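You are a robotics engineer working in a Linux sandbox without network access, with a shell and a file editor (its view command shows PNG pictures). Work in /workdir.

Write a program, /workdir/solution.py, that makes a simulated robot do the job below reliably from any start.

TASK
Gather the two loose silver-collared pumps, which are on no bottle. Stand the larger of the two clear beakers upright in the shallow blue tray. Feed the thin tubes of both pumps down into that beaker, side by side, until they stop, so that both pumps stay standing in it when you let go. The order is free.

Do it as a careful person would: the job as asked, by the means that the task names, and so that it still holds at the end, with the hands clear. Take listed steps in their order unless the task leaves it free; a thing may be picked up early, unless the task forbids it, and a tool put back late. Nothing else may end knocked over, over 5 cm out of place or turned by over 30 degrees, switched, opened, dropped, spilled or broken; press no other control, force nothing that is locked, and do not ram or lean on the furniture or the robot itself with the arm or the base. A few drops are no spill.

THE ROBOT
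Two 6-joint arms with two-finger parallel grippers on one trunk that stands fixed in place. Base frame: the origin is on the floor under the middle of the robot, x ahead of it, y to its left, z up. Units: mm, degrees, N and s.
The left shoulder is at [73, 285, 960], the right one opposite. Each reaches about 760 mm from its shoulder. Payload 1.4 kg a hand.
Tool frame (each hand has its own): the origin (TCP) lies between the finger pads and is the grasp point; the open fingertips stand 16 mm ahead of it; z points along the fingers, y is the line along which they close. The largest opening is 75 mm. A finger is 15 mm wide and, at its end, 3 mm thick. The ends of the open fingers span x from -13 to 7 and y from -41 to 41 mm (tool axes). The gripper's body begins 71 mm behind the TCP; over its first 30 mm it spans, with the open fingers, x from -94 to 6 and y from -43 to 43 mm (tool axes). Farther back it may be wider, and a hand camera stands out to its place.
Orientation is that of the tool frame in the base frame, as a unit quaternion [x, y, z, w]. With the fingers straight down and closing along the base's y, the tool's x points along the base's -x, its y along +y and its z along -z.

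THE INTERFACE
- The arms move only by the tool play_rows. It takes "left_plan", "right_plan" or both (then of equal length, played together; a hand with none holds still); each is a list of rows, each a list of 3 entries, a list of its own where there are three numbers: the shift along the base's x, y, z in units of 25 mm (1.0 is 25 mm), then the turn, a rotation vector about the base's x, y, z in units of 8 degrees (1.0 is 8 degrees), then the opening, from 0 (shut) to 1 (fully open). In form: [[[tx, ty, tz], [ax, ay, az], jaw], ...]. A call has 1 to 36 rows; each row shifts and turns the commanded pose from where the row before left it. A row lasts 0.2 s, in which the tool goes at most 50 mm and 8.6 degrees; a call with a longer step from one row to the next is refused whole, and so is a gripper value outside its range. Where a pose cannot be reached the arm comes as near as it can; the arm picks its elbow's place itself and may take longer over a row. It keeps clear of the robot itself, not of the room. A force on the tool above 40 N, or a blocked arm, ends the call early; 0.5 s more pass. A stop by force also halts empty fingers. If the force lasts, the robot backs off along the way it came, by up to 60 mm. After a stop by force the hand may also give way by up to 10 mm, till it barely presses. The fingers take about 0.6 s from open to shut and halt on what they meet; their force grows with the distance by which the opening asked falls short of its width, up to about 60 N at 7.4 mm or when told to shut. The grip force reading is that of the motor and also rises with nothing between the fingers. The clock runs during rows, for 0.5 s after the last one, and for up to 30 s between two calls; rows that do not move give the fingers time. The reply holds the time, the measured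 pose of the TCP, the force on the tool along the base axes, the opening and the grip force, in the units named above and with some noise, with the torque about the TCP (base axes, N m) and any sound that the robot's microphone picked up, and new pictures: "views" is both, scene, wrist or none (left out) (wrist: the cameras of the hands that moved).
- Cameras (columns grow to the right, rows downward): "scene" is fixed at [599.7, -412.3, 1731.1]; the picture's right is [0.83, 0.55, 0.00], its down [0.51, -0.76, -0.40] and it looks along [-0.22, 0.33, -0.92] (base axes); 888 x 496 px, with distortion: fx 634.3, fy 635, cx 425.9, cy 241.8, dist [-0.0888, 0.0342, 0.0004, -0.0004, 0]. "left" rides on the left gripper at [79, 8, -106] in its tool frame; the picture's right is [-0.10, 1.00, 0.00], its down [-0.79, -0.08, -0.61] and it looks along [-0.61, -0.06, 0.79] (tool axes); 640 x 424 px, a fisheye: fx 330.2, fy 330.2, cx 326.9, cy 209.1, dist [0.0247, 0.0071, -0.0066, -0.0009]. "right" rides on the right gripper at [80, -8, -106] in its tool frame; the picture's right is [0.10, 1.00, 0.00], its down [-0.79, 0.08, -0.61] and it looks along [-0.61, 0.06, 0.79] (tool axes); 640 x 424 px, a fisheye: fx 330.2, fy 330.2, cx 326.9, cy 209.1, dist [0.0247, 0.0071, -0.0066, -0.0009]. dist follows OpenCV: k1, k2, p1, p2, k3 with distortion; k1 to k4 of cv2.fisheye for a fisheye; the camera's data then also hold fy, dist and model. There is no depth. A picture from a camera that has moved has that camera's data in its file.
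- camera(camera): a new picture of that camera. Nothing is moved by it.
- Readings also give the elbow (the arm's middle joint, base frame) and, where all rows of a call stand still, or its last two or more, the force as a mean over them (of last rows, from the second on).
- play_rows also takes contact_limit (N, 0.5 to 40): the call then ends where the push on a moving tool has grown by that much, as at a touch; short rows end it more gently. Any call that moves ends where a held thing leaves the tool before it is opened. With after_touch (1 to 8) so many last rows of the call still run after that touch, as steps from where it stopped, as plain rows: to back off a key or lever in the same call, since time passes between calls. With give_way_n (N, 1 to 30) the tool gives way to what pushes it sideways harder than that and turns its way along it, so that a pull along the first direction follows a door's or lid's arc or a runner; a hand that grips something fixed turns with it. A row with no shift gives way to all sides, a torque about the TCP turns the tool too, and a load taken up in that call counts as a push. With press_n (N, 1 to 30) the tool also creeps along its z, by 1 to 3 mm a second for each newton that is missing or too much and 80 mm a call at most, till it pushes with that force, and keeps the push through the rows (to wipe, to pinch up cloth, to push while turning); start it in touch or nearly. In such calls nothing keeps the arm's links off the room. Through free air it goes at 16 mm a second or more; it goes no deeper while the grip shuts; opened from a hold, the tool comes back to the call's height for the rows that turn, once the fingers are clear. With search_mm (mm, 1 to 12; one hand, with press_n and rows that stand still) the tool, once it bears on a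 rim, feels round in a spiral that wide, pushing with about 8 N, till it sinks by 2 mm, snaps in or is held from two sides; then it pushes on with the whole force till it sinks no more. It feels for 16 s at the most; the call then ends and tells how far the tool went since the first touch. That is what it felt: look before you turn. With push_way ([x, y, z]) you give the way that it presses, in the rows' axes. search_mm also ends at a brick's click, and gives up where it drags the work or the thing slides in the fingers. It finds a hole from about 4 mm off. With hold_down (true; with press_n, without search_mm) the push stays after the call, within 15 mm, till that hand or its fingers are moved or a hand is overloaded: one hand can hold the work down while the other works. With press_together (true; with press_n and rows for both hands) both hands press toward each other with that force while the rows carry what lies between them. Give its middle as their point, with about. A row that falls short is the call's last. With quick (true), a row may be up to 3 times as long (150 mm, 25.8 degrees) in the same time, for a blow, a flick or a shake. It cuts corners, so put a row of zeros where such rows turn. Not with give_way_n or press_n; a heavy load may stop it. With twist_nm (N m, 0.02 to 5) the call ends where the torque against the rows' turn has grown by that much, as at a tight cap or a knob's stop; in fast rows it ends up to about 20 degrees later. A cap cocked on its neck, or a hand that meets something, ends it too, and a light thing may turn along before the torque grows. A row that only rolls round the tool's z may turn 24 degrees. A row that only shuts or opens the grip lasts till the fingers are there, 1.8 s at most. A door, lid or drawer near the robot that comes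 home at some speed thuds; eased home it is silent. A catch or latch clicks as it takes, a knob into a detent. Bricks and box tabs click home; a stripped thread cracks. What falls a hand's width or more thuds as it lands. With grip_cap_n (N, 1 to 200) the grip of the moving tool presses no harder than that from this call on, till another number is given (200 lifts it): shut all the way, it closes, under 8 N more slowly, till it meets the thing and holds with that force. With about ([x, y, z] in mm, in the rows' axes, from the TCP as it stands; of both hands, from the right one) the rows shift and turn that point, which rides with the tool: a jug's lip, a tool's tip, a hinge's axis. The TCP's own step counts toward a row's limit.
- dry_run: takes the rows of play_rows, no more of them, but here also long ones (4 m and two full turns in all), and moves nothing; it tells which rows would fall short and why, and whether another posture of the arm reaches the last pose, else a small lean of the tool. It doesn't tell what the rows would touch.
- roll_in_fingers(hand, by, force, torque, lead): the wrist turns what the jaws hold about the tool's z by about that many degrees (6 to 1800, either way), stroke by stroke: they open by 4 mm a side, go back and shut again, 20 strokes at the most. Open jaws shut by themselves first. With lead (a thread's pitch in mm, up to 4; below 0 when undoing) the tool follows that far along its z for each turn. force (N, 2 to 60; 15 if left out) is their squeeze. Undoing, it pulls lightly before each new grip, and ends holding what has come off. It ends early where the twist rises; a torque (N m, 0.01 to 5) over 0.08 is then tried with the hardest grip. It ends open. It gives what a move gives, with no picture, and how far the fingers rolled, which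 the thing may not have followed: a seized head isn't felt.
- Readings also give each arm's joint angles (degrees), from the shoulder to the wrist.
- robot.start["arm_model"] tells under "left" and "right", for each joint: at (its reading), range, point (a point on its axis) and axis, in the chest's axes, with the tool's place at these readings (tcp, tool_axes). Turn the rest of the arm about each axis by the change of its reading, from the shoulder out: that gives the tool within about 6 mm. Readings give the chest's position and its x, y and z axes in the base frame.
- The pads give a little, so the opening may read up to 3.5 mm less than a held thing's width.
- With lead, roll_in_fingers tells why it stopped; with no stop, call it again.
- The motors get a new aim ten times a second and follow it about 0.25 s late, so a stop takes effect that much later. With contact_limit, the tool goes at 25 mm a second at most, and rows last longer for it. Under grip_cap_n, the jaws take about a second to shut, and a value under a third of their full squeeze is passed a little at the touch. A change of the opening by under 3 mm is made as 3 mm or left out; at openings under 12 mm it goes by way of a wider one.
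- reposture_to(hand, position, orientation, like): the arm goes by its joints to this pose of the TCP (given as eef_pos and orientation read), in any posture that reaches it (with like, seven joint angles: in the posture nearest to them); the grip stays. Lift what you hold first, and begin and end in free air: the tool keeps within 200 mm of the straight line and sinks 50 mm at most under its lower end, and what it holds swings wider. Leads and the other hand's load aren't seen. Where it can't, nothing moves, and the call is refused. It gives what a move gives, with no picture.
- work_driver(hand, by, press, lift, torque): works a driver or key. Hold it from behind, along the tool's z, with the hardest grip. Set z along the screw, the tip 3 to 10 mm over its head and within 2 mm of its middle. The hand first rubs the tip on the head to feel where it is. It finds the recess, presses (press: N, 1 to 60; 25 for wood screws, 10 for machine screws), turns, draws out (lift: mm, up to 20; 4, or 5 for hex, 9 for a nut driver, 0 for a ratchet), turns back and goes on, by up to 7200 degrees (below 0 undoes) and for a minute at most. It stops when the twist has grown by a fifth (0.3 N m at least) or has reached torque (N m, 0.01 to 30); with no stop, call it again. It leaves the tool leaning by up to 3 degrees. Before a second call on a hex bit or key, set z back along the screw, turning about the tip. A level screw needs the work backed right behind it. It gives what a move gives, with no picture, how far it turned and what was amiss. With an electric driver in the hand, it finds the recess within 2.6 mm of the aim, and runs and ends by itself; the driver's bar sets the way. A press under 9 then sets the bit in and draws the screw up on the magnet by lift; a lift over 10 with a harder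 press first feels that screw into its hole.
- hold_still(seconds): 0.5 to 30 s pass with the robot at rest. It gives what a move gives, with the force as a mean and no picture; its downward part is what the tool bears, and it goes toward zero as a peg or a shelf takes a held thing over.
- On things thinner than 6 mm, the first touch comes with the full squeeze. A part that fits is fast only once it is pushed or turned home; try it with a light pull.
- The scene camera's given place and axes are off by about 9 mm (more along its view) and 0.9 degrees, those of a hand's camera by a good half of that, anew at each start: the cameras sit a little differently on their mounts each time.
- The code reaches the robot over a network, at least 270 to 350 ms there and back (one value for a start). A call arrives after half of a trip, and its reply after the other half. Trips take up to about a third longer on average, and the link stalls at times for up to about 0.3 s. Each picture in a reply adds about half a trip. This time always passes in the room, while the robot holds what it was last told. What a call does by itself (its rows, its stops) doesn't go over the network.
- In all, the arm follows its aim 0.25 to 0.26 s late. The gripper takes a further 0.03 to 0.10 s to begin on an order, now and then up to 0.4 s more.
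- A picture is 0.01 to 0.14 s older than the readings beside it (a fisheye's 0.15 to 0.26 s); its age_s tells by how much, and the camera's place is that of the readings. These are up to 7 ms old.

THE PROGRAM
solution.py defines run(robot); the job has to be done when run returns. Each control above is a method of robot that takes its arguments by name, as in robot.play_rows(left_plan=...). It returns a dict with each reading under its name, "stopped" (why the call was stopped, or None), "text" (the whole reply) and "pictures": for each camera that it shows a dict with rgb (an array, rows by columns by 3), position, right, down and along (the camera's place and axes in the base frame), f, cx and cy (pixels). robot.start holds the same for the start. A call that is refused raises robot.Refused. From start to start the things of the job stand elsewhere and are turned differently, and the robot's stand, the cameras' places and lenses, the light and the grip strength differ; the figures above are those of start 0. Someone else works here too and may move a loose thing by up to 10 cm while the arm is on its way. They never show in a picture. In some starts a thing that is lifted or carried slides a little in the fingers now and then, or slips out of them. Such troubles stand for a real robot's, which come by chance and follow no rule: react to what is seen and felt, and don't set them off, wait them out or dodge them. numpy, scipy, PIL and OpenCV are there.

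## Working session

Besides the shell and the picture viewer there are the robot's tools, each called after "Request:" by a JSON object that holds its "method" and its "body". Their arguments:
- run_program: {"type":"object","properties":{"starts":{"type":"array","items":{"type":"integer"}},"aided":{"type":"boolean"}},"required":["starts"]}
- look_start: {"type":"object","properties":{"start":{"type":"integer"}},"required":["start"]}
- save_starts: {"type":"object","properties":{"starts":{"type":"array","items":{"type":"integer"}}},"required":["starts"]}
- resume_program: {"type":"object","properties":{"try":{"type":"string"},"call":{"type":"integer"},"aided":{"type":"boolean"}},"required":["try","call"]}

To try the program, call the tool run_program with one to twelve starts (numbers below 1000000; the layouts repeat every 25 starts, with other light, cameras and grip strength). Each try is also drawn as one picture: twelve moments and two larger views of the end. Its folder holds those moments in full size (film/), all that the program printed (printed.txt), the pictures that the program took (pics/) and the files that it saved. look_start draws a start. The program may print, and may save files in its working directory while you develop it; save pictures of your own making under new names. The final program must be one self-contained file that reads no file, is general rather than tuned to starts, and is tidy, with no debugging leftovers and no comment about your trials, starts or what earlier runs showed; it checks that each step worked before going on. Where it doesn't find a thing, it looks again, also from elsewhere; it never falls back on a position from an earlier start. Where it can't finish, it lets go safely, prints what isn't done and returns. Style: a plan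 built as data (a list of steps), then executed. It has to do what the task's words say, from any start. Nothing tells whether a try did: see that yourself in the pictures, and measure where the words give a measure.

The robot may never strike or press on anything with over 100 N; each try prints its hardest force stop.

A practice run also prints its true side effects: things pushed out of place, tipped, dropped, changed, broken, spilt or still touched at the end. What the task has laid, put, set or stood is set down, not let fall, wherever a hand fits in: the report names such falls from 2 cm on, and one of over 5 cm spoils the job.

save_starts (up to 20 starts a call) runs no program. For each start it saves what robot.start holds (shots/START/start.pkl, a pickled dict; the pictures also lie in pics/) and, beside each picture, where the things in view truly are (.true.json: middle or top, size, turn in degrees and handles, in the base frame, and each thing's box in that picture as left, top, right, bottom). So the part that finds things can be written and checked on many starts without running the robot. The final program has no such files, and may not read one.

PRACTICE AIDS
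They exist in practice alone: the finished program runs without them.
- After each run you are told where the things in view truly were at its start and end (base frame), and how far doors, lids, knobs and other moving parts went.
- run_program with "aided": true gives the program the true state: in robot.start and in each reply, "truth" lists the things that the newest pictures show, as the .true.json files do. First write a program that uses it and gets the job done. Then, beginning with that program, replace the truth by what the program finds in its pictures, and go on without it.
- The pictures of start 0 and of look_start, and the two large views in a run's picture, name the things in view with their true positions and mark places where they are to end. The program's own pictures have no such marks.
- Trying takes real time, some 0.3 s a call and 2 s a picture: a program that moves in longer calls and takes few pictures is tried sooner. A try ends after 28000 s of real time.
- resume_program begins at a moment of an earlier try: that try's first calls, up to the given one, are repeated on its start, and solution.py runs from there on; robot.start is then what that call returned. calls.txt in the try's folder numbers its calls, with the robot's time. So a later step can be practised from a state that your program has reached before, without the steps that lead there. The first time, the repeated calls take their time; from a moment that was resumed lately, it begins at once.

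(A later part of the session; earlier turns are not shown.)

```bash
cd /workdir && cat dev/p4_job.py
```

```text
# ---------------------------------------------------------------- what is known of the table

SURE = 0.68  # a beaker that scores less is sought from elsewhere too


class Bench:
    """The two arms, and the tray, the beaker and the pumps as last seen."""

    def __init__(self, robot):
        self.robot = robot
        self.arms = [Arm(robot, name) for name in ("left", "right")]
        self.tray = self.beaker = None
        self.lying, self.standing = [], []

    def other(self, arm):
        return next(one for one in self.arms if one is not arm)

    def park(self):
        for arm in sorted(self.arms, key=lambda arm: arm.pose.at[2]):
            arm.park()

    def outlooks(self):
        """The scene camera's view and then, for as long as more are asked for, the hands' views."""
        view = View(self.robot.camera(camera="scene")["pictures"]["scene"])
        self.tray = find_tray(view)
        if self.tray:
            fix = register(view, self.tray, self.tray.centre, np.repeat([12.0, 0.5], 3))
            yield view if fix is None else shifted(view, self.tray.centre, fix)
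        for arm in self.arms:
            arm.opening = FULL_OPENING
            for y, yaw in ((0, 0), (200, 0), (260, -40)):
                arm.travel(Pose(np.array([440.0, y * arm.side, 1040.0]), tool_axes(yaw * arm.side, -10)))
                view = arm.look(self.tray)
                self.tray = self.tray or find_tray(view)
                if self.tray:
                    yield view
            arm.park()

    def watch(self, arm):
        """Views of the beaker from a hand at two places; they also place the beaker anew."""
        yaw = -arm.side * np.arange(25, 96, 10.0)
        poses = Pose(self.beaker.foot + 260 * UP - 195 * heading(yaw), tool_axes(yaw, 28 + 0 * yaw))
        other = hand_points(self.other(arm).pose, FULL_OPENING)
        apart = size(hand_points(poses, FULL_OPENING)[:, :, None] - other).min(axis=(1, 2))
        fit = np.flatnonzero((arm.solve(poses)[1] > Arm.MARGIN) & (apart > 55))
        if len(fit) < 2:
            raise Setback(f"the {arm.name} hand finds no place to watch from")
        arm.opening = FULL_OPENING
        views = []
        for k in sorted(fit[[0, -1]], key=lambda k: size(poses.at[k] - arm.pose.at)):
            arm.travel(pick(poses, k))
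            views.append(arm.look(self.tray, needs_tray=self.beaker_in_tray()))
        expected, self.beaker = self.beaker, None
        self.beaker = refit_beaker(views, self.tray, expected, 25)
        return views

    def beaker_in_tray(self):
        return bool(self.tray and self.beaker) and tray_gap(self.tray, self.beaker.foot) < -BEAKER_R

    def survey(self):
        """Find all things anew; a beaker that stood in the tray is sought there first."""
        self.park()
        self.beaker, certainty = (self.beaker, 1) if self.beaker_in_tray() else (None, 0.5)
        self.lying, self.standing, close = [], [], []
        for view in self.outlooks():
            if certainty < SURE:
                self.beaker, certainty = max((self.beaker, certainty), find_beaker(view, self.tray),
                                             key=lambda fit: fit[1])
            if certainty >= SURE and self.beaker_in_tray() and not close:
                self.park()
                close = self.watch(max(self.arms, key=lambda arm: arm.side * self.beaker.foot[1]))
                self.standing = find_standing_pumps(close, self.beaker)
                self.park()
            for pump in self.standing:
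                hide_pump([view], pump)
            self.lying = distinct(self.lying + find_loose_pumps(view, self.tray, close))[:2 - len(self.standing)]
            if certainty >= SURE and len(self.lying + self.standing) == 2:
                break
        self.park()
        if self.tray is None:
            raise Setback("the tray is not in sight")

    def room(self, points, but=None):
        """How far each set of points keeps from the table and its things, except one."""
        z = points[..., 2]
        rim = np.maximum(np.abs(tray_gap(self.tray, points) + 3) - 3, 0)
        gaps = [z - ground(self.tray, points) + 12, np.hypot(rim, np.maximum(z - TRAY_RIM_Z, 0))]
        if self.beaker and self.beaker is not but:
            wall = size((points - self.beaker.foot)[..., :2]) - BEAKER_R
            gaps.append(np.hypot(np.maximum(wall, 0), np.maximum(z - self.beaker.foot[2] - BEAKER_H, 0)))
        for pump in self.lying + self.standing:
            if pump is not but:
                gaps += [size(points - point) - radius for point, radius in zip(*pump_points(pump))]
        return np.min([gap.min(axis=-1) for gap in gaps], axis=0)


# ---------------------------------------------------------------- taking and setting down

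Grip = namedtuple("Grip", "opening force widths release")
WALL = Grip(opening=40, force=15, widths=(SHUT, 12), release=30)
COLLAR = Grip(opening=48, force=20, widths=(21, 31), release=37)
CARRY = 45  # how high things are carried over the table


def merit(arm, poses, room):
    """How good poses are by their reach and their room; minus infinity where one is lacking."""
    margin = arm.solve(poses)[1]
    return np.where((margin > Arm.MARGIN) & (room > 0.5),
                    0.5 * np.minimum(margin, 16) + np.minimum(room, 12), -np.inf)


def choose(arms, merits, what):
    """The arm and the index with the best of `merits(arm)`."""
    values = np.array([merits(arm) for arm in arms])
    if values.max(initial=-np.inf) == -np.inf:
        raise Setback(f"there is no way to {what}")
    which, index = np.unravel_index(values.argmax(), values.shape)
    return arms[which], index


def take(bench, arm, thing, pose_for, refit, grip):
    """Come down on a thing in stages, looking at each, then grip it and lift it."""
    arm.opening = grip.opening
    arm.travel(backed(pose_for(thing), 110))
    thing = refit([arm.look(bench.tray)], bench.tray, thing, 20)
    arm.slide(raised(pose_for(thing), 35), within=4)
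    thing = refit([arm.look(bench.tray)], bench.tray, thing, 8)
    arm.slide(raised(pose_for(thing), 15), within=4)
    arm.slide(pose_for(thing), within=3, tries=2)
    refit([arm.look(bench.tray)], bench.tray, thing, 6)
    arm.slide(pose_for(thing), within=4, tries=2)
    if size(arm.pose.at - pose_for(thing).at) > 8:
        raise Setback("the hand met something on its way down")
    arm.grip(0, grip.force)
    if not grip.widths[0] < arm.width < grip.widths[1]:
        raise Setback(f"the fingers shut to {arm.width} mm")
    arm.held, arm.source = relative(arm.pose, thing), (thing, arm.pose.axes)
    arm.slide(raised(arm.pose, CARRY), within=5, speed=12)


def check_load(bench, arm, needs_tray=False):
    """Look where the hand is, and whether a beaker has slid in its fingers."""
    view = arm.look(bench.tray, needs_tray)
    if isinstance(arm.held, Beaker):
        beaker, score = fit_held_beaker(view, carried(arm.pose, arm.held))
        if score > 0.5:
            arm.held = relative(arm.pose, beaker)


def carry(bench, arm, goal):
    """Travel with the held thing no higher than the things on the way ask for."""
    beaker = isinstance(arm.held, Beaker)
    for height in np.arange(arm.pose.at[2], 1060, 12):
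        poses = arm.corrected(arm.links.chain(arm.swing(goal, height))[0])
        load = carried(poses, arm.held)
        if beaker:
            load = load.foot[:, None] + BEAKER_R * heading(np.arange(0, 360, 20))
        else:
            load = pump_points(load)[0]
        points = np.hstack([hand_points(poses, arm.width), load])
        if points[..., 2].min() > TABLE_Z + 25 and bench.room(points, bench.beaker if beaker else None).min() > 14:
            break
    arm.travel(goal, height)


def set_down(bench, arm, thing, axes):
    """Carry the held thing level to where it is to be, lower it till it bears and let go."""
    def goal(height):
        return raised(placing(arm.held, thing, axes), height)

    carry(bench, arm, goal(CARRY))
    for height in (12, -1):
        check_load(bench, arm, needs_tray=tray_gap(bench.tray, thing[0]) < 0)
        arm.slide(goal(height), within=2.5, tries=2)
    let_go(arm)
    arm.slide(raised(arm.pose, 50), within=15, speed=12)


def let_go(arm):
    grip = WALL if isinstance(arm.held, Beaker) else COLLAR
    arm.held = None
    arm.grip(grip.release)


# ---------------------------------------------------------------- moving the beaker

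def pinches(foot, side, yaw, pitch):
    """Poses that take the wall of an upright beaker, which stands to one side of the hand."""
    axes = tool_axes(yaw, pitch)
    wall = foot + (BEAKER_H - 10) * UP - np.asarray(side)[..., None] * (BEAKER_R - 1) * axes[..., 1]
    return Pose(wall - axes @ [-3, 0, 4], axes)


def spot_in_tray(bench):
    """The free place for the beaker that is nearest to the tray's middle."""
    x, y = grid(np.arange(-60, 61, 10), np.arange(-40, 41, 10))
    feet = bench.tray.centre + np.c_[x, y, 0 * x] @ turn(UP * bench.tray.yaw).T
    rings = feet[:, None] + BEAKER_R * heading(np.arange(0, 360, 20)) + 13 * UP
    return feet[np.argmax(np.minimum(bench.room(rings, but=bench.beaker), 20) - 0.02 * np.hypot(x, y))]


def stand_beaker(bench):
    """Pinch the beaker's wall, carry it over the tray's rim and set it down in the tray."""
    if bench.beaker is None:
        raise Setback("the large beaker is not in sight")
    side, yaw, pitch, swing = grid([-1, 1], np.arange(-60, 61, 15), [10, 20, 30], [-30, 0, 30])
    spot = spot_in_tray(bench)

    def merits(arm):
        ends = [pinches(bench.beaker.foot, side, yaw, pitch), pinches(spot, side, yaw + swing, pitch)]
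        rooms = [bench.room(hand_points(end, WALL.opening), but=bench.beaker) for end in ends]
        each = [merit(arm, raised(end, up), room) for end, room in zip(ends, rooms) for up in (0, CARRY)]
        aside = np.abs(bearing(bench.tray.centre - bench.beaker.foot) / 3 - yaw)
        away = size(bench.beaker.foot - arm.links.points[0])
        return np.min(each, axis=0) - 0.05 * pitch - 0.02 * (np.abs(swing) + aside + away)

    arm, k = choose(bench.arms, merits, "take the beaker")
    take(bench, arm, bench.beaker, lambda beaker: pinches(beaker.foot, side[k], yaw[k], pitch[k]),
         refit_beaker, WALL)
    check_load(bench, arm)
    arm.slide(raised(placing(arm.held, *arm.source), CARRY), within=5)
    set_down(bench, arm, Beaker(spot, UP), tool_axes(yaw[k] + swing[k], pitch[k]))


# ---------------------------------------------------------------- moving the pumps

ENTRY = 135  # the tube's height over the beaker's floor before it is fed in


def collar_grips(pump, flip, tilt):
    """Poses that take a loose pump's collar; with `flip` 180 its tube is on the camera's side."""
    slope = np.degrees(np.arcsin(pump.way[..., 2]))
    axes = tool_axes(bearing(pump.way) + flip, tilt + slope * np.cos(np.radians(flip)))
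    return Pose(pump.collar - axes @ [0, 0, 6.5], axes)


def grip_merits(bench, arm, pump, flip, tilt, but):
    poses = collar_grips(pump, flip, tilt)
    room = [bench.room(hand_points(stage, COLLAR.opening), but) for stage in (poses, raised(poses, 35))]
    return merit(arm, poses, np.min(room, axis=0)) - 0.15 * np.abs(tilt)


def take_pump(bench, arm, pump, flip, tilt):
    take(bench, arm, pump, lambda seen: collar_grips(seen, flip, tilt), refit_pump, COLLAR)
    bench.lying = [one for one in bench.lying if one is not pump]


def feed_ways():
    """Ways to feed a tube in: the hand's yaw, the pump's lean and the tip's place on the floor."""
    yaw, lean, aside = grid(np.arange(-90, 91, 15), [14, 20, 26], [-14, -7, 0, 7, 14])
    tips = aside[:, None] * heading(yaw + 90) - np.sqrt(21 ** 2 - aside[:, None] ** 2) * heading(yaw)
    return yaw, lean, tips + BEAKER_FLOOR * UP


def feed_poses(held, beaker, yaw, lean, tip, height):
    """Poses that hold a pump, leaning away from the hand, with its tip at a height in the beaker."""
    axes = tool_axes(yaw, 90 - lean)
    inward = 18 * min(height / BEAKER_H, 1) * heading(yaw)
    return placing((tube_tip(held), unit(tube_tip(held) - held.collar)),
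                   (beaker.foot + tip + height * UP + inward, axes[..., 0]), axes)


def feed_merits(bench, arm, held):
    """How good the ways of feeding are; at a pinch, a standing pump may be brushed aside."""
    yaw, lean, tips = feed_ways()
    each = []
    for height in (0, 25, 60, ENTRY):
        poses = feed_poses(held, bench.beaker, yaw, lean, tips, height)
        room = bench.room(hand_points(poses, COLLAR.release), but=bench.beaker)
        points, radii = pump_points(carried(poses, held))
        for pump in bench.standing:
            for point, radius in zip(*pump_points(pump)):
                room = np.minimum(room, (size(points - point) - radii - radius).min(axis=-1) + 4)
        each.append(merit(arm, poses, np.maximum(room, 1)) + np.minimum(room - 1, 0))
    off_centre = np.abs(np.vecdot(tips, heading(yaw + 90)))
    return np.min(each, axis=0) + 0.15 * lean - 0.15 * off_centre - 0.04 * np.abs(yaw + 70 * arm.side)


def feed_pump(bench, arm):
    """Feed the held pump's tube down to the beaker's floor, watched from the side, and let go."""
    def goal(height):
        return feed_poses(arm.held, bench.beaker, yaw[k], lean[k], tips[k], height)

    def measure(spread):
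        views = bench.watch(bench.other(arm))
        for pump in bench.standing:
            hide_pump(views, fit_held_pump(views, pump, 6)[0])
        arm.rest()
        pump, score = fit_held_pump(views, carried(arm.pose, arm.held), spread)
        if score < 0.3:
            raise Setback("the held pump does not show")
        arm.held = relative(arm.pose, pump)

    yaw, lean, tips = feed_ways()
    _, k = choose([arm], lambda one: feed_merits(bench, one, arm.held), "feed the tube in")
    beside = Pose(goal(45).at - 150 * heading(-80 * arm.side), goal(45).axes)
    if merit(arm, beside, bench.room(hand_points(beside, 30)) - 20) > 0:
        carry(bench, arm, beside)
    carry(bench, arm, goal(ENTRY + 15))
    measure(24)
    arm.slide(goal(ENTRY - 20), within=3)
    arm.slide(goal(35), within=3)
    measure(16)
    for _ in range(3):
        arm.slide(goal(12), within=5, tries=1)
        arm.slide(goal(0), within=4, speed=6, tries=2)
        measure(12)
        short = arm.pose.at[2] - goal(0).at[2]
        if short < 6:
            break
    if short > 15:
        raise Setback("the tube does not go down to the beaker's floor")
    let_go(arm)
    arm.slide(backed(arm.pose, 70), within=15, speed=12)


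def handy_places(bench, pump):
    """Free places beside the tray from which a hand can feed a pump in, and how good each is."""
    x, y, way = grid([-30, 0, 30], [-260, -220, -180, 180, 220, 260], np.arange(0, 360, 15))
    collars = np.c_[bench.tray.centre[:2] + np.c_[x, y], np.full_like(x, TABLE_Z + COLLAR_R)]
    laid = Pump(collars, heading(way), 0 * collars)
    points = pump_points(laid)[0]
    on_table = np.abs(points[..., 0] - bench.tray.centre[0]).max(axis=1) < 90
    free = np.minimum(bench.room(points, but=pump), 25)
    later = np.max([grip_merits(bench, arm, laid, 180, 5, pump) for arm in bench.arms], axis=0)
    good = on_table & (free > 18) & (later > 10)
    return pick(laid, good), (later + free - 0.01 * size(collars - pump.collar))[good]


def turn_pump(bench, pump):
    """Lay a pump, which no hand can take with the tube on its camera's side, where one can."""
    places, values = handy_places(bench, pump)
    flip, tilt = grid([0, 180], [-45, -30, -15, 0, 15, 30, 45])
    grip, place = (part.astype(int) for part in grid(range(len(flip)), range(len(values))))

    def merits(arm):
        here = grip_merits(bench, arm, pump, flip, tilt, pump)
        there = grip_merits(bench, arm, pick(places, place), flip[grip], tilt[grip], pump)
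        return here[grip] + np.minimum(there, 14) + values[place]

    arm, k = choose(bench.arms, merits, "turn the pump round")
    laid, how = pick(places, place[k]), (flip[grip[k]], tilt[grip[k]])
    take_pump(bench, arm, pump, *how)
    set_down(bench, arm, laid, collar_grips(laid, *how).axes)


def stand_pump(bench):
    """Take a loose pump and stand it in the beaker; if none lies right for that, turn one."""
    if not bench.lying:
        raise Setback("no loose pump is in sight")
    which, tilt = grid(range(len(bench.lying)), [-10, 0, 10, 20])
    pumps = [bench.lying[int(n)] for n in which]

    def merits(arm):
        values = []
        for pump, angle in zip(pumps, tilt):
            value = grip_merits(bench, arm, pump, 180, angle, pump)
            if value > -np.inf:
                value += feed_merits(bench, arm, relative(collar_grips(pump, 180, angle), pump)).max()
            values.append(value)
        return values

    try:
        arm, k = choose(bench.arms, merits, "take a pump")
    except Setback:
        turn_pump(bench, bench.lying[0])
    else:
        take_pump(bench, arm, pumps[k], 180, tilt[k])
        feed_pump(bench, arm)


# ---------------------------------------------------------------- the plan

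Step = namedtuple("Step", "name act done")
PLAN = [
    Step("stand the large beaker in the tray", stand_beaker, Bench.beaker_in_tray),
    Step("stand the first pump in the beaker", stand_pump, lambda bench: len(bench.standing) >= 1),
    Step("stand the second pump in the beaker", stand_pump, lambda bench: len(bench.standing) >= 2),
]
ATTEMPTS = 14


def free_hands(bench):
    """Put back what a hand holds, open both hands and park them."""
    for arm in sorted(bench.arms, key=lambda arm: arm.held is not None):
        if arm.held:
            set_down(bench, arm, *arm.source)
        elif arm.opening == 0:
            arm.grip(np.clip(arm.width + 12, 30, FULL_OPENING))
        arm.park()


def run(robot):
    bench = Bench(robot)
    undone = PLAN
    for attempts_left in range(ATTEMPTS, -1, -1):
        try:
            free_hands(bench)
            bench.survey()
            undone = [step for step in PLAN if not step.done(bench)]
            if not undone or not attempts_left:
                break
            undone[0].act(bench)
        except (Setback, robot.Refused) as setback:
            print("Setback:", setback)
    print("Not done: " + "; ".join(step.name for step in undone) if undone else "The job is done.")
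```

```bash
cd /workdir && cat dev/p3_arm.py && cat dev/dbg.py
```

```text
# ---------------------------------------------------------------- the hand's shape

def finger_points(opening):
    """Points on each of the two fingers, in the tool frame."""
    z, back, out = grid(np.linspace(-70, 16, 13), [0, 0.5, 1], [0, 1])
    x = 6.5 + back * np.interp(z, [-70, -45, 16], [-75, -57, -13])
    y = opening / 2 + out * np.interp(z, [-60, -43, -12, 16], [24, 20.5, 7.5, 3])
    return [np.c_[x, y, z], np.c_[x, -y, z]]


def body_points():
    return np.transpose(grid(np.linspace(-94, 6, 6), np.linspace(-45, 45, 5), [-71, -101]))


def hand_points(pose, opening):
    """Points on the fingers, the body and the camera of a hand at a pose."""
    camera = np.transpose(grid([55, 100], [-28, 0, 28], [-92, -135]))
    points = np.vstack([*finger_points(opening), body_points(), camera])
    return pose.at[..., None, :] + points @ pose.axes.mT


def finger_score(view, opening, shifts):
    """How sharply the fingers' outline shows in a view in the tool frame, for camera shifts."""
    edges = [([6.5, 2.7, 15.3], [6.5, 7.4, -11.6], 10), ([6.5, 7.4, -11.6], [6.5, 20.5, -43.4], 6),
             ([6.5, 0, 15.3], [-6.5, 0, 15.3], 4), ([-6.5, 0, 15.3], [-31.3, 0, -19.4], 10),
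             ([6.5, 1.2, 15.3], [6.5, 1.8, 15.3], 3)]
    points = np.vstack([np.linspace(a, b, count + 2)[1:-1] for a, b, count in edges]) + [0, opening / 2, 0]
    along = np.vstack([np.tile(unit(np.subtract(b, a)), (count, 1)) for a, b, count in edges])
    points, along = (np.vstack([part, part * [1, -1, 1]]) for part in (points, along))
    pixels, step = view.across(points - shifts[:, None], along)
    light, tint = (sample(image, pixels + 1.5 * step) - sample(image, pixels - 1.5 * step)
                   for image in (view.light, view.tint))
    return np.sqrt(np.minimum(np.hypot(light, 2 * tint), 0.5)).mean(axis=1)


# ---------------------------------------------------------------- the arms

class Linkage:
    """An arm's kinematics, in the frame of its readings."""

    def __init__(self, start, name):
        model = start["arm_model"][name]
        chest = Pose(np.array(start["chest position"]), np.array(start["chest axes"]).T)
        self.used = size(np.array(model["axis"])) > 0.5
        self.zero = np.array(model["at"])[self.used]
        self.low, self.high = np.array(model["range"])[self.used].T
        self.points = np.array(model["point"])[self.used] @ chest.axes.T + chest.at
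        self.axes = unit(np.array(model["axis"])[self.used] @ chest.axes.T)
        self.tool = Pose(chest.axes @ model["tcp"] + chest.at, chest.axes @ np.array(model["tool_axes"]).T)

    def chain(self, joints):
        """The tool's pose, and a point on and the way of each joint's axis."""
        link = Pose(np.zeros(3), np.broadcast_to(np.eye(3), (*joints.shape[:-1], 3, 3)))
        points, axes = [], []
        for point, axis, angle in zip(self.points, self.axes, (joints - self.zero).T):
            points.append(link.at + link.axes @ point)
            axes.append(link.axes @ axis)
            spin = link.axes @ turn(np.multiply.outer(angle, axis))
            link = Pose(points[-1] - spin @ point, spin)
        tool = Pose(link.at + link.axes @ self.tool.at, link.axes @ self.tool.axes)
        return tool, np.stack(points, -2), np.stack(axes, -2)

    def steps(self, path):
        """The tool's shift and turn from each of a path's joint angles to the next."""
        at, axes = self.chain(path)[0]
        return np.stack([np.diff(at, axis=0), turn_of(axes[1:] @ axes[:-1].mT)], 1)

    def solve(self, pose, seed=(0, 30, 80, 30, 90, 0)):
        """Joint angles for a pose, and their least distance from a limit (-1 if out of reach)."""
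        joints = np.broadcast_to(np.array(seed, float), (*pose.at.shape[:-1], 6))
        for _ in range(30):
            tool, points, axes = self.chain(joints)
            miss = np.concatenate([pose.at - tool.at, 3 * turn_of(pose.axes @ tool.axes.mT)], -1)
            if size(miss).max() < 0.05:
                break
            slope = np.concatenate([np.radians(np.cross(axes, tool.at[..., None, :] - points)), 3 * axes], -1)
            step = np.linalg.solve(slope @ slope.mT + 0.02 * np.eye(6), slope @ miss[..., None])[..., 0]
            step *= 25 / np.maximum(size(step), 25)[..., None]
            joints = np.clip(joints + step, self.low, self.high)
        margin = np.minimum(joints - self.low, self.high - joints).min(axis=-1)
        return joints, np.where(size(miss) < 1, margin, -1)


class Arm:
    """Moves a hand to poses in the world's frame, which is the scene camera's."""

    FRICTION = np.array([0.1, 0.4, 0.2, 0.1, 0.1, 0.15])  # how far each joint trails its command
    MARGIN = 3.0  # kept from the joints' limits

    def __init__(self, robot, name):
        self.robot, self.name = robot, name
        self.side = 1 if name == "left" else -1
        self.links = Linkage(robot.start, name)
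        self.error = Pose(np.zeros(3), np.eye(3))  # the hand's true pose less its reading
        self.checked_at = None  # the joint angles at which that was last measured
        self.mount = np.zeros(3)  # the camera's true place on the hand less its given one
        self.lag = np.zeros(6)
        self.held = None  # a thing in the tool frame
        self.source = None  # that thing and the hand's axes when it was taken
        self.note(robot.start)
        self.opening = self.width
        self.first_view = self.picture(robot.start)  # kept until the camera's place is found

    def note(self, reply):
        self.reading = Pose(np.array(reply[f"{self.name}_eef_pos"]),
                            Rotation.from_quat(reply[f"{self.name}_orientation"]).as_matrix())
        angles = np.array(reply[f"{self.name}_joint angles"])[self.links.used]
        self.joints = self.links.solve(self.reading, angles)[0]
        self.width = reply[f"{self.name}_grip_width"]

    def corrected(self, reading):
        return Pose(reading.at + self.error.at, self.error.axes @ reading.axes)

    @property
    def pose(self):
        return self.corrected(self.reading)

    def solve(self, pose):
        return self.links.solve(Pose(pose.at - self.error.at, self.error.axes.T @ pose.axes))

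    def eased(self, pose):
        """The pose, leaning outward no more than the arm needs in order to reach it."""
        leans = np.arange(0, 50, 2.0)
        hinge = np.cross(heading(bearing(pose.at - self.links.points[0])), UP)
        poses = Pose(np.tile(pose.at, (len(leans), 1)), turn(np.outer(leans, hinge)) @ pose.axes)
        return pick(poses, np.argmax(self.solve(poses)[1] > self.MARGIN + 2))

    def play(self, rows, **options):
        jaw = min(self.opening / FULL_OPENING, 1.0)
        plan = [[(shift / 25).tolist(), (spin / 8).tolist(), jaw] for shift, spin in rows]
        reply = self.robot.play_rows(**{f"{self.name}_plan": plan}, **options)
        self.note(reply)
        if self.held and self.width < SHUT:
            self.held = None
            raise Setback(f"the {self.name} hand has lost what it held")
        return reply

    def rest(self, rows=1, **options):
        return self.play(np.zeros((rows, 2, 3)), **options)

    def grip(self, opening, force=200):
        self.opening = opening
        self.rest(7, grip_cap_n=force)

    def follow(self, path, speed):
        """Go through a path of joint angles at up to `speed` mm a row, leading by the friction."""
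        path = np.vstack([self.joints, path])
        way = path[-1] - path[-6:][0]
        sense = np.sign(way)
        lead = sense * np.maximum(self.FRICTION, sense * self.lag * (np.abs(way) < 1))
        knots = path + np.where(np.abs(way) > 0.08, lead, self.lag)
        knots[0] = self.joints + self.lag
        lengths = np.r_[0, np.cumsum(size(self.links.steps(knots)) @ [1, 4.5])]
        phase = np.linspace(0, np.pi, int(1.6 * lengths[-1] / speed) + 3)
        wanted = lengths[-1] * (1 - np.cos(np.r_[phase, np.pi])) / 2
        rows = self.links.steps(np.transpose([np.interp(wanted, lengths, one) for one in knots.T]))
        self.lag = np.zeros(6)
        for part in np.array_split(rows, len(rows) // 36 + 1):
            stop = self.play(part)["stopped"]
            if stop:
                raise Setback(f"the {self.name} arm was stopped: {stop}")
        self.lag = knots[-1] - self.joints if lengths[-1] < 130 else sense * self.FRICTION

    def slide(self, goal, within=1.5, speed=15, tries=4):
        """Go straight to a pose, and again while the hand falls short of it."""
        for _ in range(tries):
            start = self.pose
            shift, spin = goal.at - start.at, turn_of(goal.axes @ start.axes.T)
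            if max(size(shift), size(spin)) < within:
                break
            parts = np.linspace(0, 1, int(size(shift) / 10 + size(spin) / 3) + 2)[1:, None]
            path, margin = self.solve(Pose(start.at + parts * shift, turn(parts * spin) @ start.axes))
            if margin[-1] < 0:
                raise Setback(f"the {self.name} arm does not reach {goal.at.round()}")
            self.follow(path, speed)

    def over(self, pose, height):
        return self.eased(raised(pose, max(height - pose.at[2], 0)))

    def swing(self, goal, height):
        """Joint angles that lead from over the hand's pose to over another without sagging."""
        path = np.linspace(*(self.solve(self.over(pose, height))[0] for pose in (self.pose, goal)), 30)
        poses = self.links.chain(path)[0]
        sag = np.linspace(*poses.at[[0, -1], 2], len(path)) - poses.at[:, 2]
        return self.links.solve(raised(poses, sag), path)[0]

    def travel(self, goal, height=TRAVEL_Z):
        """Rise to `height`, swing over to a pose and come down on it."""
        path = self.swing(goal, height)
        self.slide(self.over(self.pose, height), within=10, speed=25, tries=2)
        self.follow(path[1:], 28 if self.held else 36)
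        self.slide(self.eased(goal), within=12, speed=25)

    def park(self):
        """Wait off the table, out of the scene camera's and the other arm's way."""
        spot = Pose(np.array([220.0, 400.0 * self.side, 1000.0]), tool_axes(0, 10))
        if size(self.pose.at - spot.at) > 40:
            self.travel(spot)
        if self.first_view:
            self.calibrate([self.first_view, self.picture()])
            self.first_view = None

    def picture(self, reply=None):
        """A view of this hand's camera in the tool frame, with the hand masked."""
        view = View((reply or self.rest(views="wrist"))["pictures"][self.name])
        at, axes = self.reading
        view = view.posed((view.origin - at) @ axes + self.mount, axes.T @ view.axes)
        for part in (*finger_points(self.width), body_points()):
            view.hide(part, 3)
        return view

    def calibrate(self, views):
        """Find the camera's place on the hand from the open fingers' outline."""
        axes = views[0].axes
        shift, _ = search(lambda v: sum(finger_score(view, self.width, v @ axes.T) for view in views),
                          [11, 11, 20], first=20000)
        self.mount += axes @ shift

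    def look(self, tray, needs_tray=False):
        """A view in the world's frame; where it shows the tray, that corrects the hand's pose."""
        own = self.picture()
        moved = 40 if self.checked_at is None else np.abs(self.joints - self.checked_at).max()
        spread = np.repeat([25.0, 4.0], 3) * min(0.12 + moved / 45, 1)
        fix = register(own.placed(self.pose), tray, self.pose.at, spread) if tray else None
        if fix is not None:
            self.error = Pose(self.error.at + fix[:3], turn(fix[3:]) @ self.error.axes)
            self.checked_at = self.joints
        elif needs_tray:
            self.checked_at = None
            raise Setback("the tray is not where it was")
        return own.placed(self.pose)



# ======== debugging harness (not part of the final program)
import pickle as _pk, time as _tm, traceback as _tb
np.set_printoptions(precision=1, suppress=True, linewidth=200)
import builtins as _b
_F=open('dbg.txt','w')
def print(*a):
    _b.print(*a,file=_F,flush=True)
    if not str(a[0]).startswith(('  #','CHOOSE')): _b.print(*a)
_LOG=[]; _S={'truth':[],'n':0,'tt':None,'t':0}
class _Spy:
    def __init__(s,r): s._r=r; s.start=r.start; s.Refused=r.Refused; s._see(r.start)
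    def _see(s,rep):
        _S['t']=rep.get('clock',_S['t'])
        if rep.get('truth'):
            _S['truth']=rep['truth']
            for t in rep['truth']:
                if t['name']=='pump tray' and 'centre' in t: _S['tt']=t
        if rep.get('pictures'): _S['pic']=rep['pictures']
        if rep.get('stopped'): print('  #%d STOP'%_S['n'],str(rep['stopped'])[:150])
        for k in rep:
            if 'sound' in k or 'heard' in k: print('  #%d'%_S['n'],k,rep[k])
        return rep
    def __getattr__(s,n):
        def f(**k):
            _S['n']+=1
            return s._see(getattr(s._r,n)(**k))
        return f
def _true(name):
    b=_S.get('bench'); tt=_S['tt']
    if not tt or not b or b.tray is None: return []
    Rz=turn(UP*((b.tray.yaw-tt['yaw']+90)%180-90)); c=np.array([*tt['centre'][:2],TRAY_FLOOR_Z])
    w=lambda p:Rz@(np.array(p)-c)+b.tray.centre
    T=[t for t in _S['truth'] if 'centre' in t]
    if name=='beaker': return [(w(t['centre']),t['tilt']) for t in T if t['name']=='large beaker']
    out=[]
    for t in T:
        if 'spare pump head' in t['name']:
            a=Rz@unit(np.array(t['axis'])); out.append(Pump(w(t['centre'])+25.5*a,a,np.zeros(3)))
    return out
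def _err(x):
    if isinstance(x,Beaker):
        T=_true('beaker'); return 'foot %s'%x.foot+(' err %s tilt %.0f/%s'%(x.foot+44*x.axis-T[0][0],np.degrees(np.arccos(min(1,x.axis[2]))),T[0][1]) if T else '')
    T=_true('pump'); o='collar %s brg %.0f el %.0f bow %.0f'%(x.collar,bearing(x.way),np.degrees(np.arcsin(x.way[2])),size(x.bow))
    if T:
        t=min(T,key=lambda t:size(t.collar-x.collar)); o+=' err %s way %s'%(x.collar-t.collar,113*(x.way-t.way))
    return o
_pics={}
_vi=View.__init__
def _vinit(s,p):
    _vi(s,p); s.n=_S['n']; _pics[s.n,'scene' if not s.fisheye else 'hand',len(_pics)]=p; s.key=len(_pics)-1
View.__init__=_vinit
def _lite(a):
    if isinstance(a,View): return ('view',a.key,a.origin,a.axes,np.packbits(a.open>0.5))
    if isinstance(a,list): return [_lite(x) for x in a]
    if isinstance(a,tuple) and hasattr(a,'_fields'): return (type(a).__name__,*a)
    if isinstance(a,tuple): return [_lite(x) for x in a]
    return a
_depth=[0]
def _wrap(name,show):
    f=globals()[name]
    def g(*a,**k):
        _depth[0]+=1; t=_tm.time()
        try: r=f(*a,**k)
        finally: _depth[0]-=1
        if not _depth[0]:
            _LOG.append(dict(f=name,n=_S['n'],a=_lite(list(a)),r=_lite(r),tb=_true('beaker'),tp=_lite(_true('pump'))))
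            s=show(r,a)
            if s: print('  #%d t%.0f %s %s (%.1fs)'%(_S['n'],_S['t'],name,s,_tm.time()-t))
        return r
    globals()[name]=g
for _n in ('fit_beaker','fit_held_beaker','fit_loose_pump','fit_propped_pump','fit_held_pump','fit_standing_pump'):
    _wrap(_n,lambda r,a:'%.2f %s'%(r[1],_err(r[0])))
_wrap('find_loose_pumps',lambda r,a:' | '.join(map(_err,r)) or 'none')
_wrap('register',lambda r,a:(str(r) if r is None or size(r[:3])>12 else ''))
_bi=Bench.__init__
def _binit(s,r): _bi(s,r); _S['bench']=s
Bench.__init__=_binit
_sl=Arm.slide
def _slide(s,goal,within=1.5,*a,**k):
    n=_S['n']; r=_sl(s,goal,within,*a,**k)
    if k.get('tries')==2 and within<5: print('  #%d slide %s calls %d miss %s w %.1f'%(_S['n'],s.name,_S['n']-n,s.pose.at-goal.at,s.width))
    return r
Arm.slide=_slide
_MOV=[]
_pl=Arm.play
def _play(s,rows,**k):
    p0,q0,l0=s.reading,s.joints,s.lag; r=_pl(s,rows,**k)
    _MOV.append(dict(n=_S['n'],h=s.name,rows=np.array(rows),p0=tuple(p0),p1=tuple(s.reading),q0=q0,q1=s.joints,lag=l0,F=r[s.name+'_ft_force'],w=s.width,gf=r[s.name+'_grip_force'],stop=r['stopped'],text=r['text'] if r['stopped'] or len(r['text'])>900 else '',held=s.held is not None,err=tuple(s.error)))
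    return r
Arm.play=_play
_ch=choose
def choose(arms,merits,what):
    t=_tm.time(); a,k=_ch(arms,merits,what); import sys; L=sys._getframe(1).f_locals
    print('CHOOSE',what,a.name,{n:round(float(L[n][k])) for n in('side','yaw','pitch','tilt_','swing','lean','aside','x','y','way','which','opening') if n in L and np.ndim(L[n])==1},(L['flip'][L['grip'][k]],L['tilt'][L['grip'][k]],pick(L['places'],L['place'][k])[:2]) if 'grip' in L else L['tilt'][k] if 'tilt' in L else '','%.1fs'%(_tm.time()-t))
    return a,k
_run=run
def run(robot):
    try: _run(_Spy(robot))
    except Exception: print(_tb.format_exc())
    finally:
        print('calls',_S['n'],'pics',len(_pics),'clock',_S['t'])
        P=[{**p,'rgb':cv2.imencode('.png',np.asarray(p['rgb']))[1],'n':k[0]} for k,p in _pics.items()]
        _pk.dump((P,_LOG,_MOV,{k:v for k,v in robot.start.items() if k!='pictures'}),open('log.pkl','wb'))

_ca=carry
def carry(b,a,g):
    t=_tm.time(); tr=a.travel
    def f(goal,h): print('  #%d carry from %.0f at %.0f to %.0f (%.1fs)'%(_S['n'],a.pose.at[2],h,goal.at[2],_tm.time()-t)); tr(goal,h)
    a.travel=f
    try: _ca(b,a,g)
    finally: del a.travel
```

```bash
cd /workdir && cat dev/p1_view.py
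```

```text
# ---------------------------------------------------------------- pictures

class View:
    """A picture with its camera's pose and lens."""

    def __init__(self, picture):
        self.origin = np.array(picture["position"], float)
        self.axes = Rotation.from_matrix(
            np.array([picture["right"], picture["down"], picture["along"]]).T).as_matrix()
        self.focal = np.array([picture["f"], picture.get("fy", picture["f"])])
        self.centre = np.array([picture["cx"], picture["cy"]])
        self.lens = np.array(picture.get("dist", np.zeros(5)), float)
        self.fisheye = picture.get("model") == "fisheye"
        rgb = cv2.GaussianBlur(np.asarray(picture["rgb"], np.float32), (0, 0), 0.7)
        red, _, blue = cv2.split(rgb)
        tint = (blue - red) / (blue + red + 10)
        self.tint = tint - np.median(tint[np.abs(tint) < 0.15])  # tray > grey = 0 > wood
        self.blue = self.tint * (blue + red + 10)
        self.light = np.log(rgb.min(axis=2) + 12)
        self.size = np.array(tint.shape[::-1])
        self.open = np.ones_like(tint)  # 0 where the hand hides the room

    def posed(self, origin, axes):
        view = copy.copy(self)
        view.origin, view.axes = origin, axes
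        return view

    def placed(self, pose):
        """A view that is given in the tool frame, with the hand at a pose."""
        return self.posed(pose.at + pose.axes @ self.origin, pose.axes @ self.axes)

    def project(self, points):
        x, y, z = np.moveaxis((points - self.origin) @ self.axes, -1, 0)
        k = self.lens
        if self.fisheye:
            r = np.hypot(x, y) + 1e-9
            t = np.minimum(np.arctan2(r, z), 1.4)
            gain = t * np.polyval([k[3], k[2], k[1], k[0], 1], t * t) / r
            u, v = x * gain, y * gain
        else:
            x, y = x / z, y / z
            r2 = x * x + y * y
            gain = np.polyval([k[4], k[1], k[0], 1], r2)
            u = x * gain + 2 * k[2] * x * y + k[3] * (r2 + 2 * x * x)
            v = y * gain + 2 * k[3] * x * y + k[2] * (r2 + 2 * y * y)
        return np.stack([u, v], -1) * self.focal + self.centre

    def rays(self, pixels):
        """Lines of sight of pixels, in the camera's axes."""
        flat = (np.asarray(pixels, float).reshape(-1, 2) - self.centre) / self.focal
        k = self.lens
        if not self.fisheye:
            flat = cv2.undistortPoints(flat[:, None], np.eye(3), k)[:, 0]
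            return unit(np.c_[flat, np.ones(len(flat))])
        t = r = np.linalg.norm(flat, axis=1) + 1e-9
        for _ in range(6):
            t = r / np.polyval([k[3], k[2], k[1], k[0], 1], t * t)
        return np.c_[flat * (np.sin(t) / r)[:, None], np.cos(t)]

    def on_level(self, rays, z):
        """Where lines of sight meet the height z."""
        ways = rays @ self.axes.T
        return self.origin + ways * ((z - self.origin[2]) / np.minimum(ways[:, 2], -0.02))[:, None]

    def shows(self, pixels):
        """Whether pixels lie in the picture and beside the hand."""
        inside = np.all((pixels >= 1) & (pixels <= self.size - 2), axis=-1)
        return inside & (sample(self.open, pixels) > 0.5)

    def hide(self, points, border):
        """Leave out what lies within a border, in pixels, of some points' hull."""
        hull = cv2.convexHull(self.project(points).round().astype(np.int32))
        cv2.fillConvexPoly(self.open, hull, 0)
        cv2.polylines(self.open, [hull], True, 0, 2 * border)

    def across(self, points, along):
        """Pixels of points on a line, and the unit steps across that line in the picture."""
        pixels = self.project(points)
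        way = unit(self.project(points + along) - pixels)
        return pixels, way[..., ::-1] * [1, -1]


def sample(image, pixels):
    """Bilinear values of an image at an array of pixels of any shape."""
    flat = pixels.reshape(-1, 2).astype(np.float32)
    grid = np.resize(flat, (-(-len(flat) // 1024), 1024, 2))
    values = cv2.remap(image, grid, None, cv2.INTER_LINEAR, borderMode=cv2.BORDER_REPLICATE)
    return values.ravel()[:len(flat)].reshape(pixels.shape[:-1])


def robust_fit(misfit, spread, scales):
    """Parameters, about 0 within `spread`, that null most of `misfit`."""
    x = np.zeros(len(spread))
    for scale in np.repeat(scales, 3):
        weight = 0.3 / max(scale, 1) / (1 + (misfit(x) / scale) ** 2)
        x = least_squares(lambda v: np.r_[misfit(v) * weight, v / spread], x,
                          x_scale=spread, max_nfev=4).x
    return x


def search(score, spread, first=4000, rounds=7):
    """Parameters, about 0 within `spread`, with the best score, and that score."""
    rng = np.random.default_rng(0)
    spread = np.array(spread, float)
    step = spread * 1.5 / first ** (1 / len(spread))
    tries = rng.uniform(-1, 1, (first, len(spread))) * spread
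    for shrink in 0.7 ** np.arange(rounds + 1):
        values = np.concatenate([score(part) for part in np.array_split(tries, len(tries) // 500)])
        best = tries[np.argsort(-values)[:int(8 + 50 * shrink)]]
        nearby = best[np.arange(700) % len(best)] + rng.normal(size=(700, len(spread))) * step * shrink
        tries = np.vstack([best, nearby])
    return best[0], values.max()


# ---------------------------------------------------------------- the tray

def tray_gap(tray, points):
    """Level distance of points from the tray's outline; below 0 inside it."""
    local = (points[..., :2] - tray.centre[:2]) @ turn(UP * tray.yaw)[:2, :2]
    over = np.abs(local) - TRAY_HALF + TRAY_CORNER
    return (np.linalg.norm(np.maximum(over, 0), axis=-1)
            + np.minimum(over.max(axis=-1), 0) - TRAY_CORNER)


def tray_misfit(view, rays, tray):
    """How many pixels each line of sight passes outside the tray's rim."""
    rim = view.on_level(rays, TRAY_RIM_Z)
    return tray_gap(tray, rim) * view.focal[0] / np.linalg.norm(rim - view.origin, axis=1)


def blue_outlines(view):
    """Lines of sight along the edge of each large blue patch."""
    mask = cv2.morphologyEx((view.tint > 0.17).astype(np.uint8), cv2.MORPH_OPEN, np.ones((3, 3)))
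    contours = cv2.findContours(mask, cv2.RETR_EXTERNAL, cv2.CHAIN_APPROX_NONE)[0]
    edges = [c[view.shows(c[:, 0]), 0] for c in contours if cv2.contourArea(c) > 250]
    return [view.rays(edge[::2]) for edge in edges if len(edge) > 20]


def rim_edge(view, tray):
    """Lines of sight where the blue ends most sharply near the tray's expected rim."""
    corners = np.array([[1, 1, 0], [-1, 1, 0], [-1, -1, 0], [1, -1, 0]]) * [*TRAY_HALF, 0]
    corners = corners @ turn(UP * tray.yaw).T + [*tray.centre[:2], TRAY_RIM_Z]
    sides = np.roll(corners, -1, axis=0) - corners
    points = corners + np.linspace(0.08, 0.92, 50)[:, None, None] * sides
    pixels, inward = view.across(points, unit(sides))
    steps = np.arange(-6, 6.1, 0.25)
    line = pixels[..., None, :] + inward[..., None, :] * steps[:, None]
    rise = sample(view.blue, line + inward[..., None, :]) - sample(view.blue, line - inward[..., None, :])
    edge = pixels + inward * steps[rise.argmax(axis=-1)][..., None]
    good = ((rise.max(axis=-1) > 10) & (sample(view.tint, edge + 2 * inward) > 0.15)
            & view.shows(edge - 3 * inward) & view.shows(edge + 3 * inward))
    return view.rays(edge[good]) if good.any() else np.zeros((0, 3))


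def find_tray(view):
    """The tray, from a view that shows most of it, or None."""
    for rays in sorted(blue_outlines(view), key=len, reverse=True):
        rim = view.on_level(rays, TRAY_RIM_Z)[:, :2].astype(np.float32)
        (x, y), sides, yaw = cv2.minAreaRect(rim)
        if np.abs(np.sort(sides)[::-1] - 2 * TRAY_HALF).max() > 25:
            continue
        yaw += 90 * (sides[1] > sides[0])

        def tray(v):
            return Tray(np.array([x + v[0], y + v[1], TRAY_FLOOR_Z]), yaw + v[2])

        edge = rim_edge(view, tray(np.zeros(3)))
        return tray(robust_fit(lambda v: tray_misfit(view, edge, tray(v)), np.full(3, 10.0), (4, 2)))
    return None


def shifted(view, pivot, fix):
    spin = turn(fix[3:])
    return view.posed(pivot + fix[:3] + spin @ (view.origin - pivot), spin @ view.axes)


def register(view, tray, pivot, spread):
    """The shift and the turn about `pivot` that lay the view's picture on the tray, or None."""
    def moved(v):
        return shifted(view, pivot, v)

    near = [rays for rays in blue_outlines(view)
            if np.median(tray_gap(tray, view.on_level(rays, TRAY_RIM_Z))) < 45]
    if not near:
        return None
    outline = np.vstack(near)
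    fix = robust_fit(lambda v: tray_misfit(moved(v), outline, tray), spread, (24, 10, 4))
    for _ in range(2):
        edge = rim_edge(moved(fix), tray)
        if len(edge) < 30:
            return None
        fix = robust_fit(lambda v: tray_misfit(moved(v), edge, tray), spread, (24, 4, 1))
    left = tray_misfit(moved(fix), edge, tray)
    return fix if np.mean(np.abs(left) < 1.2) > 0.75 else None
```

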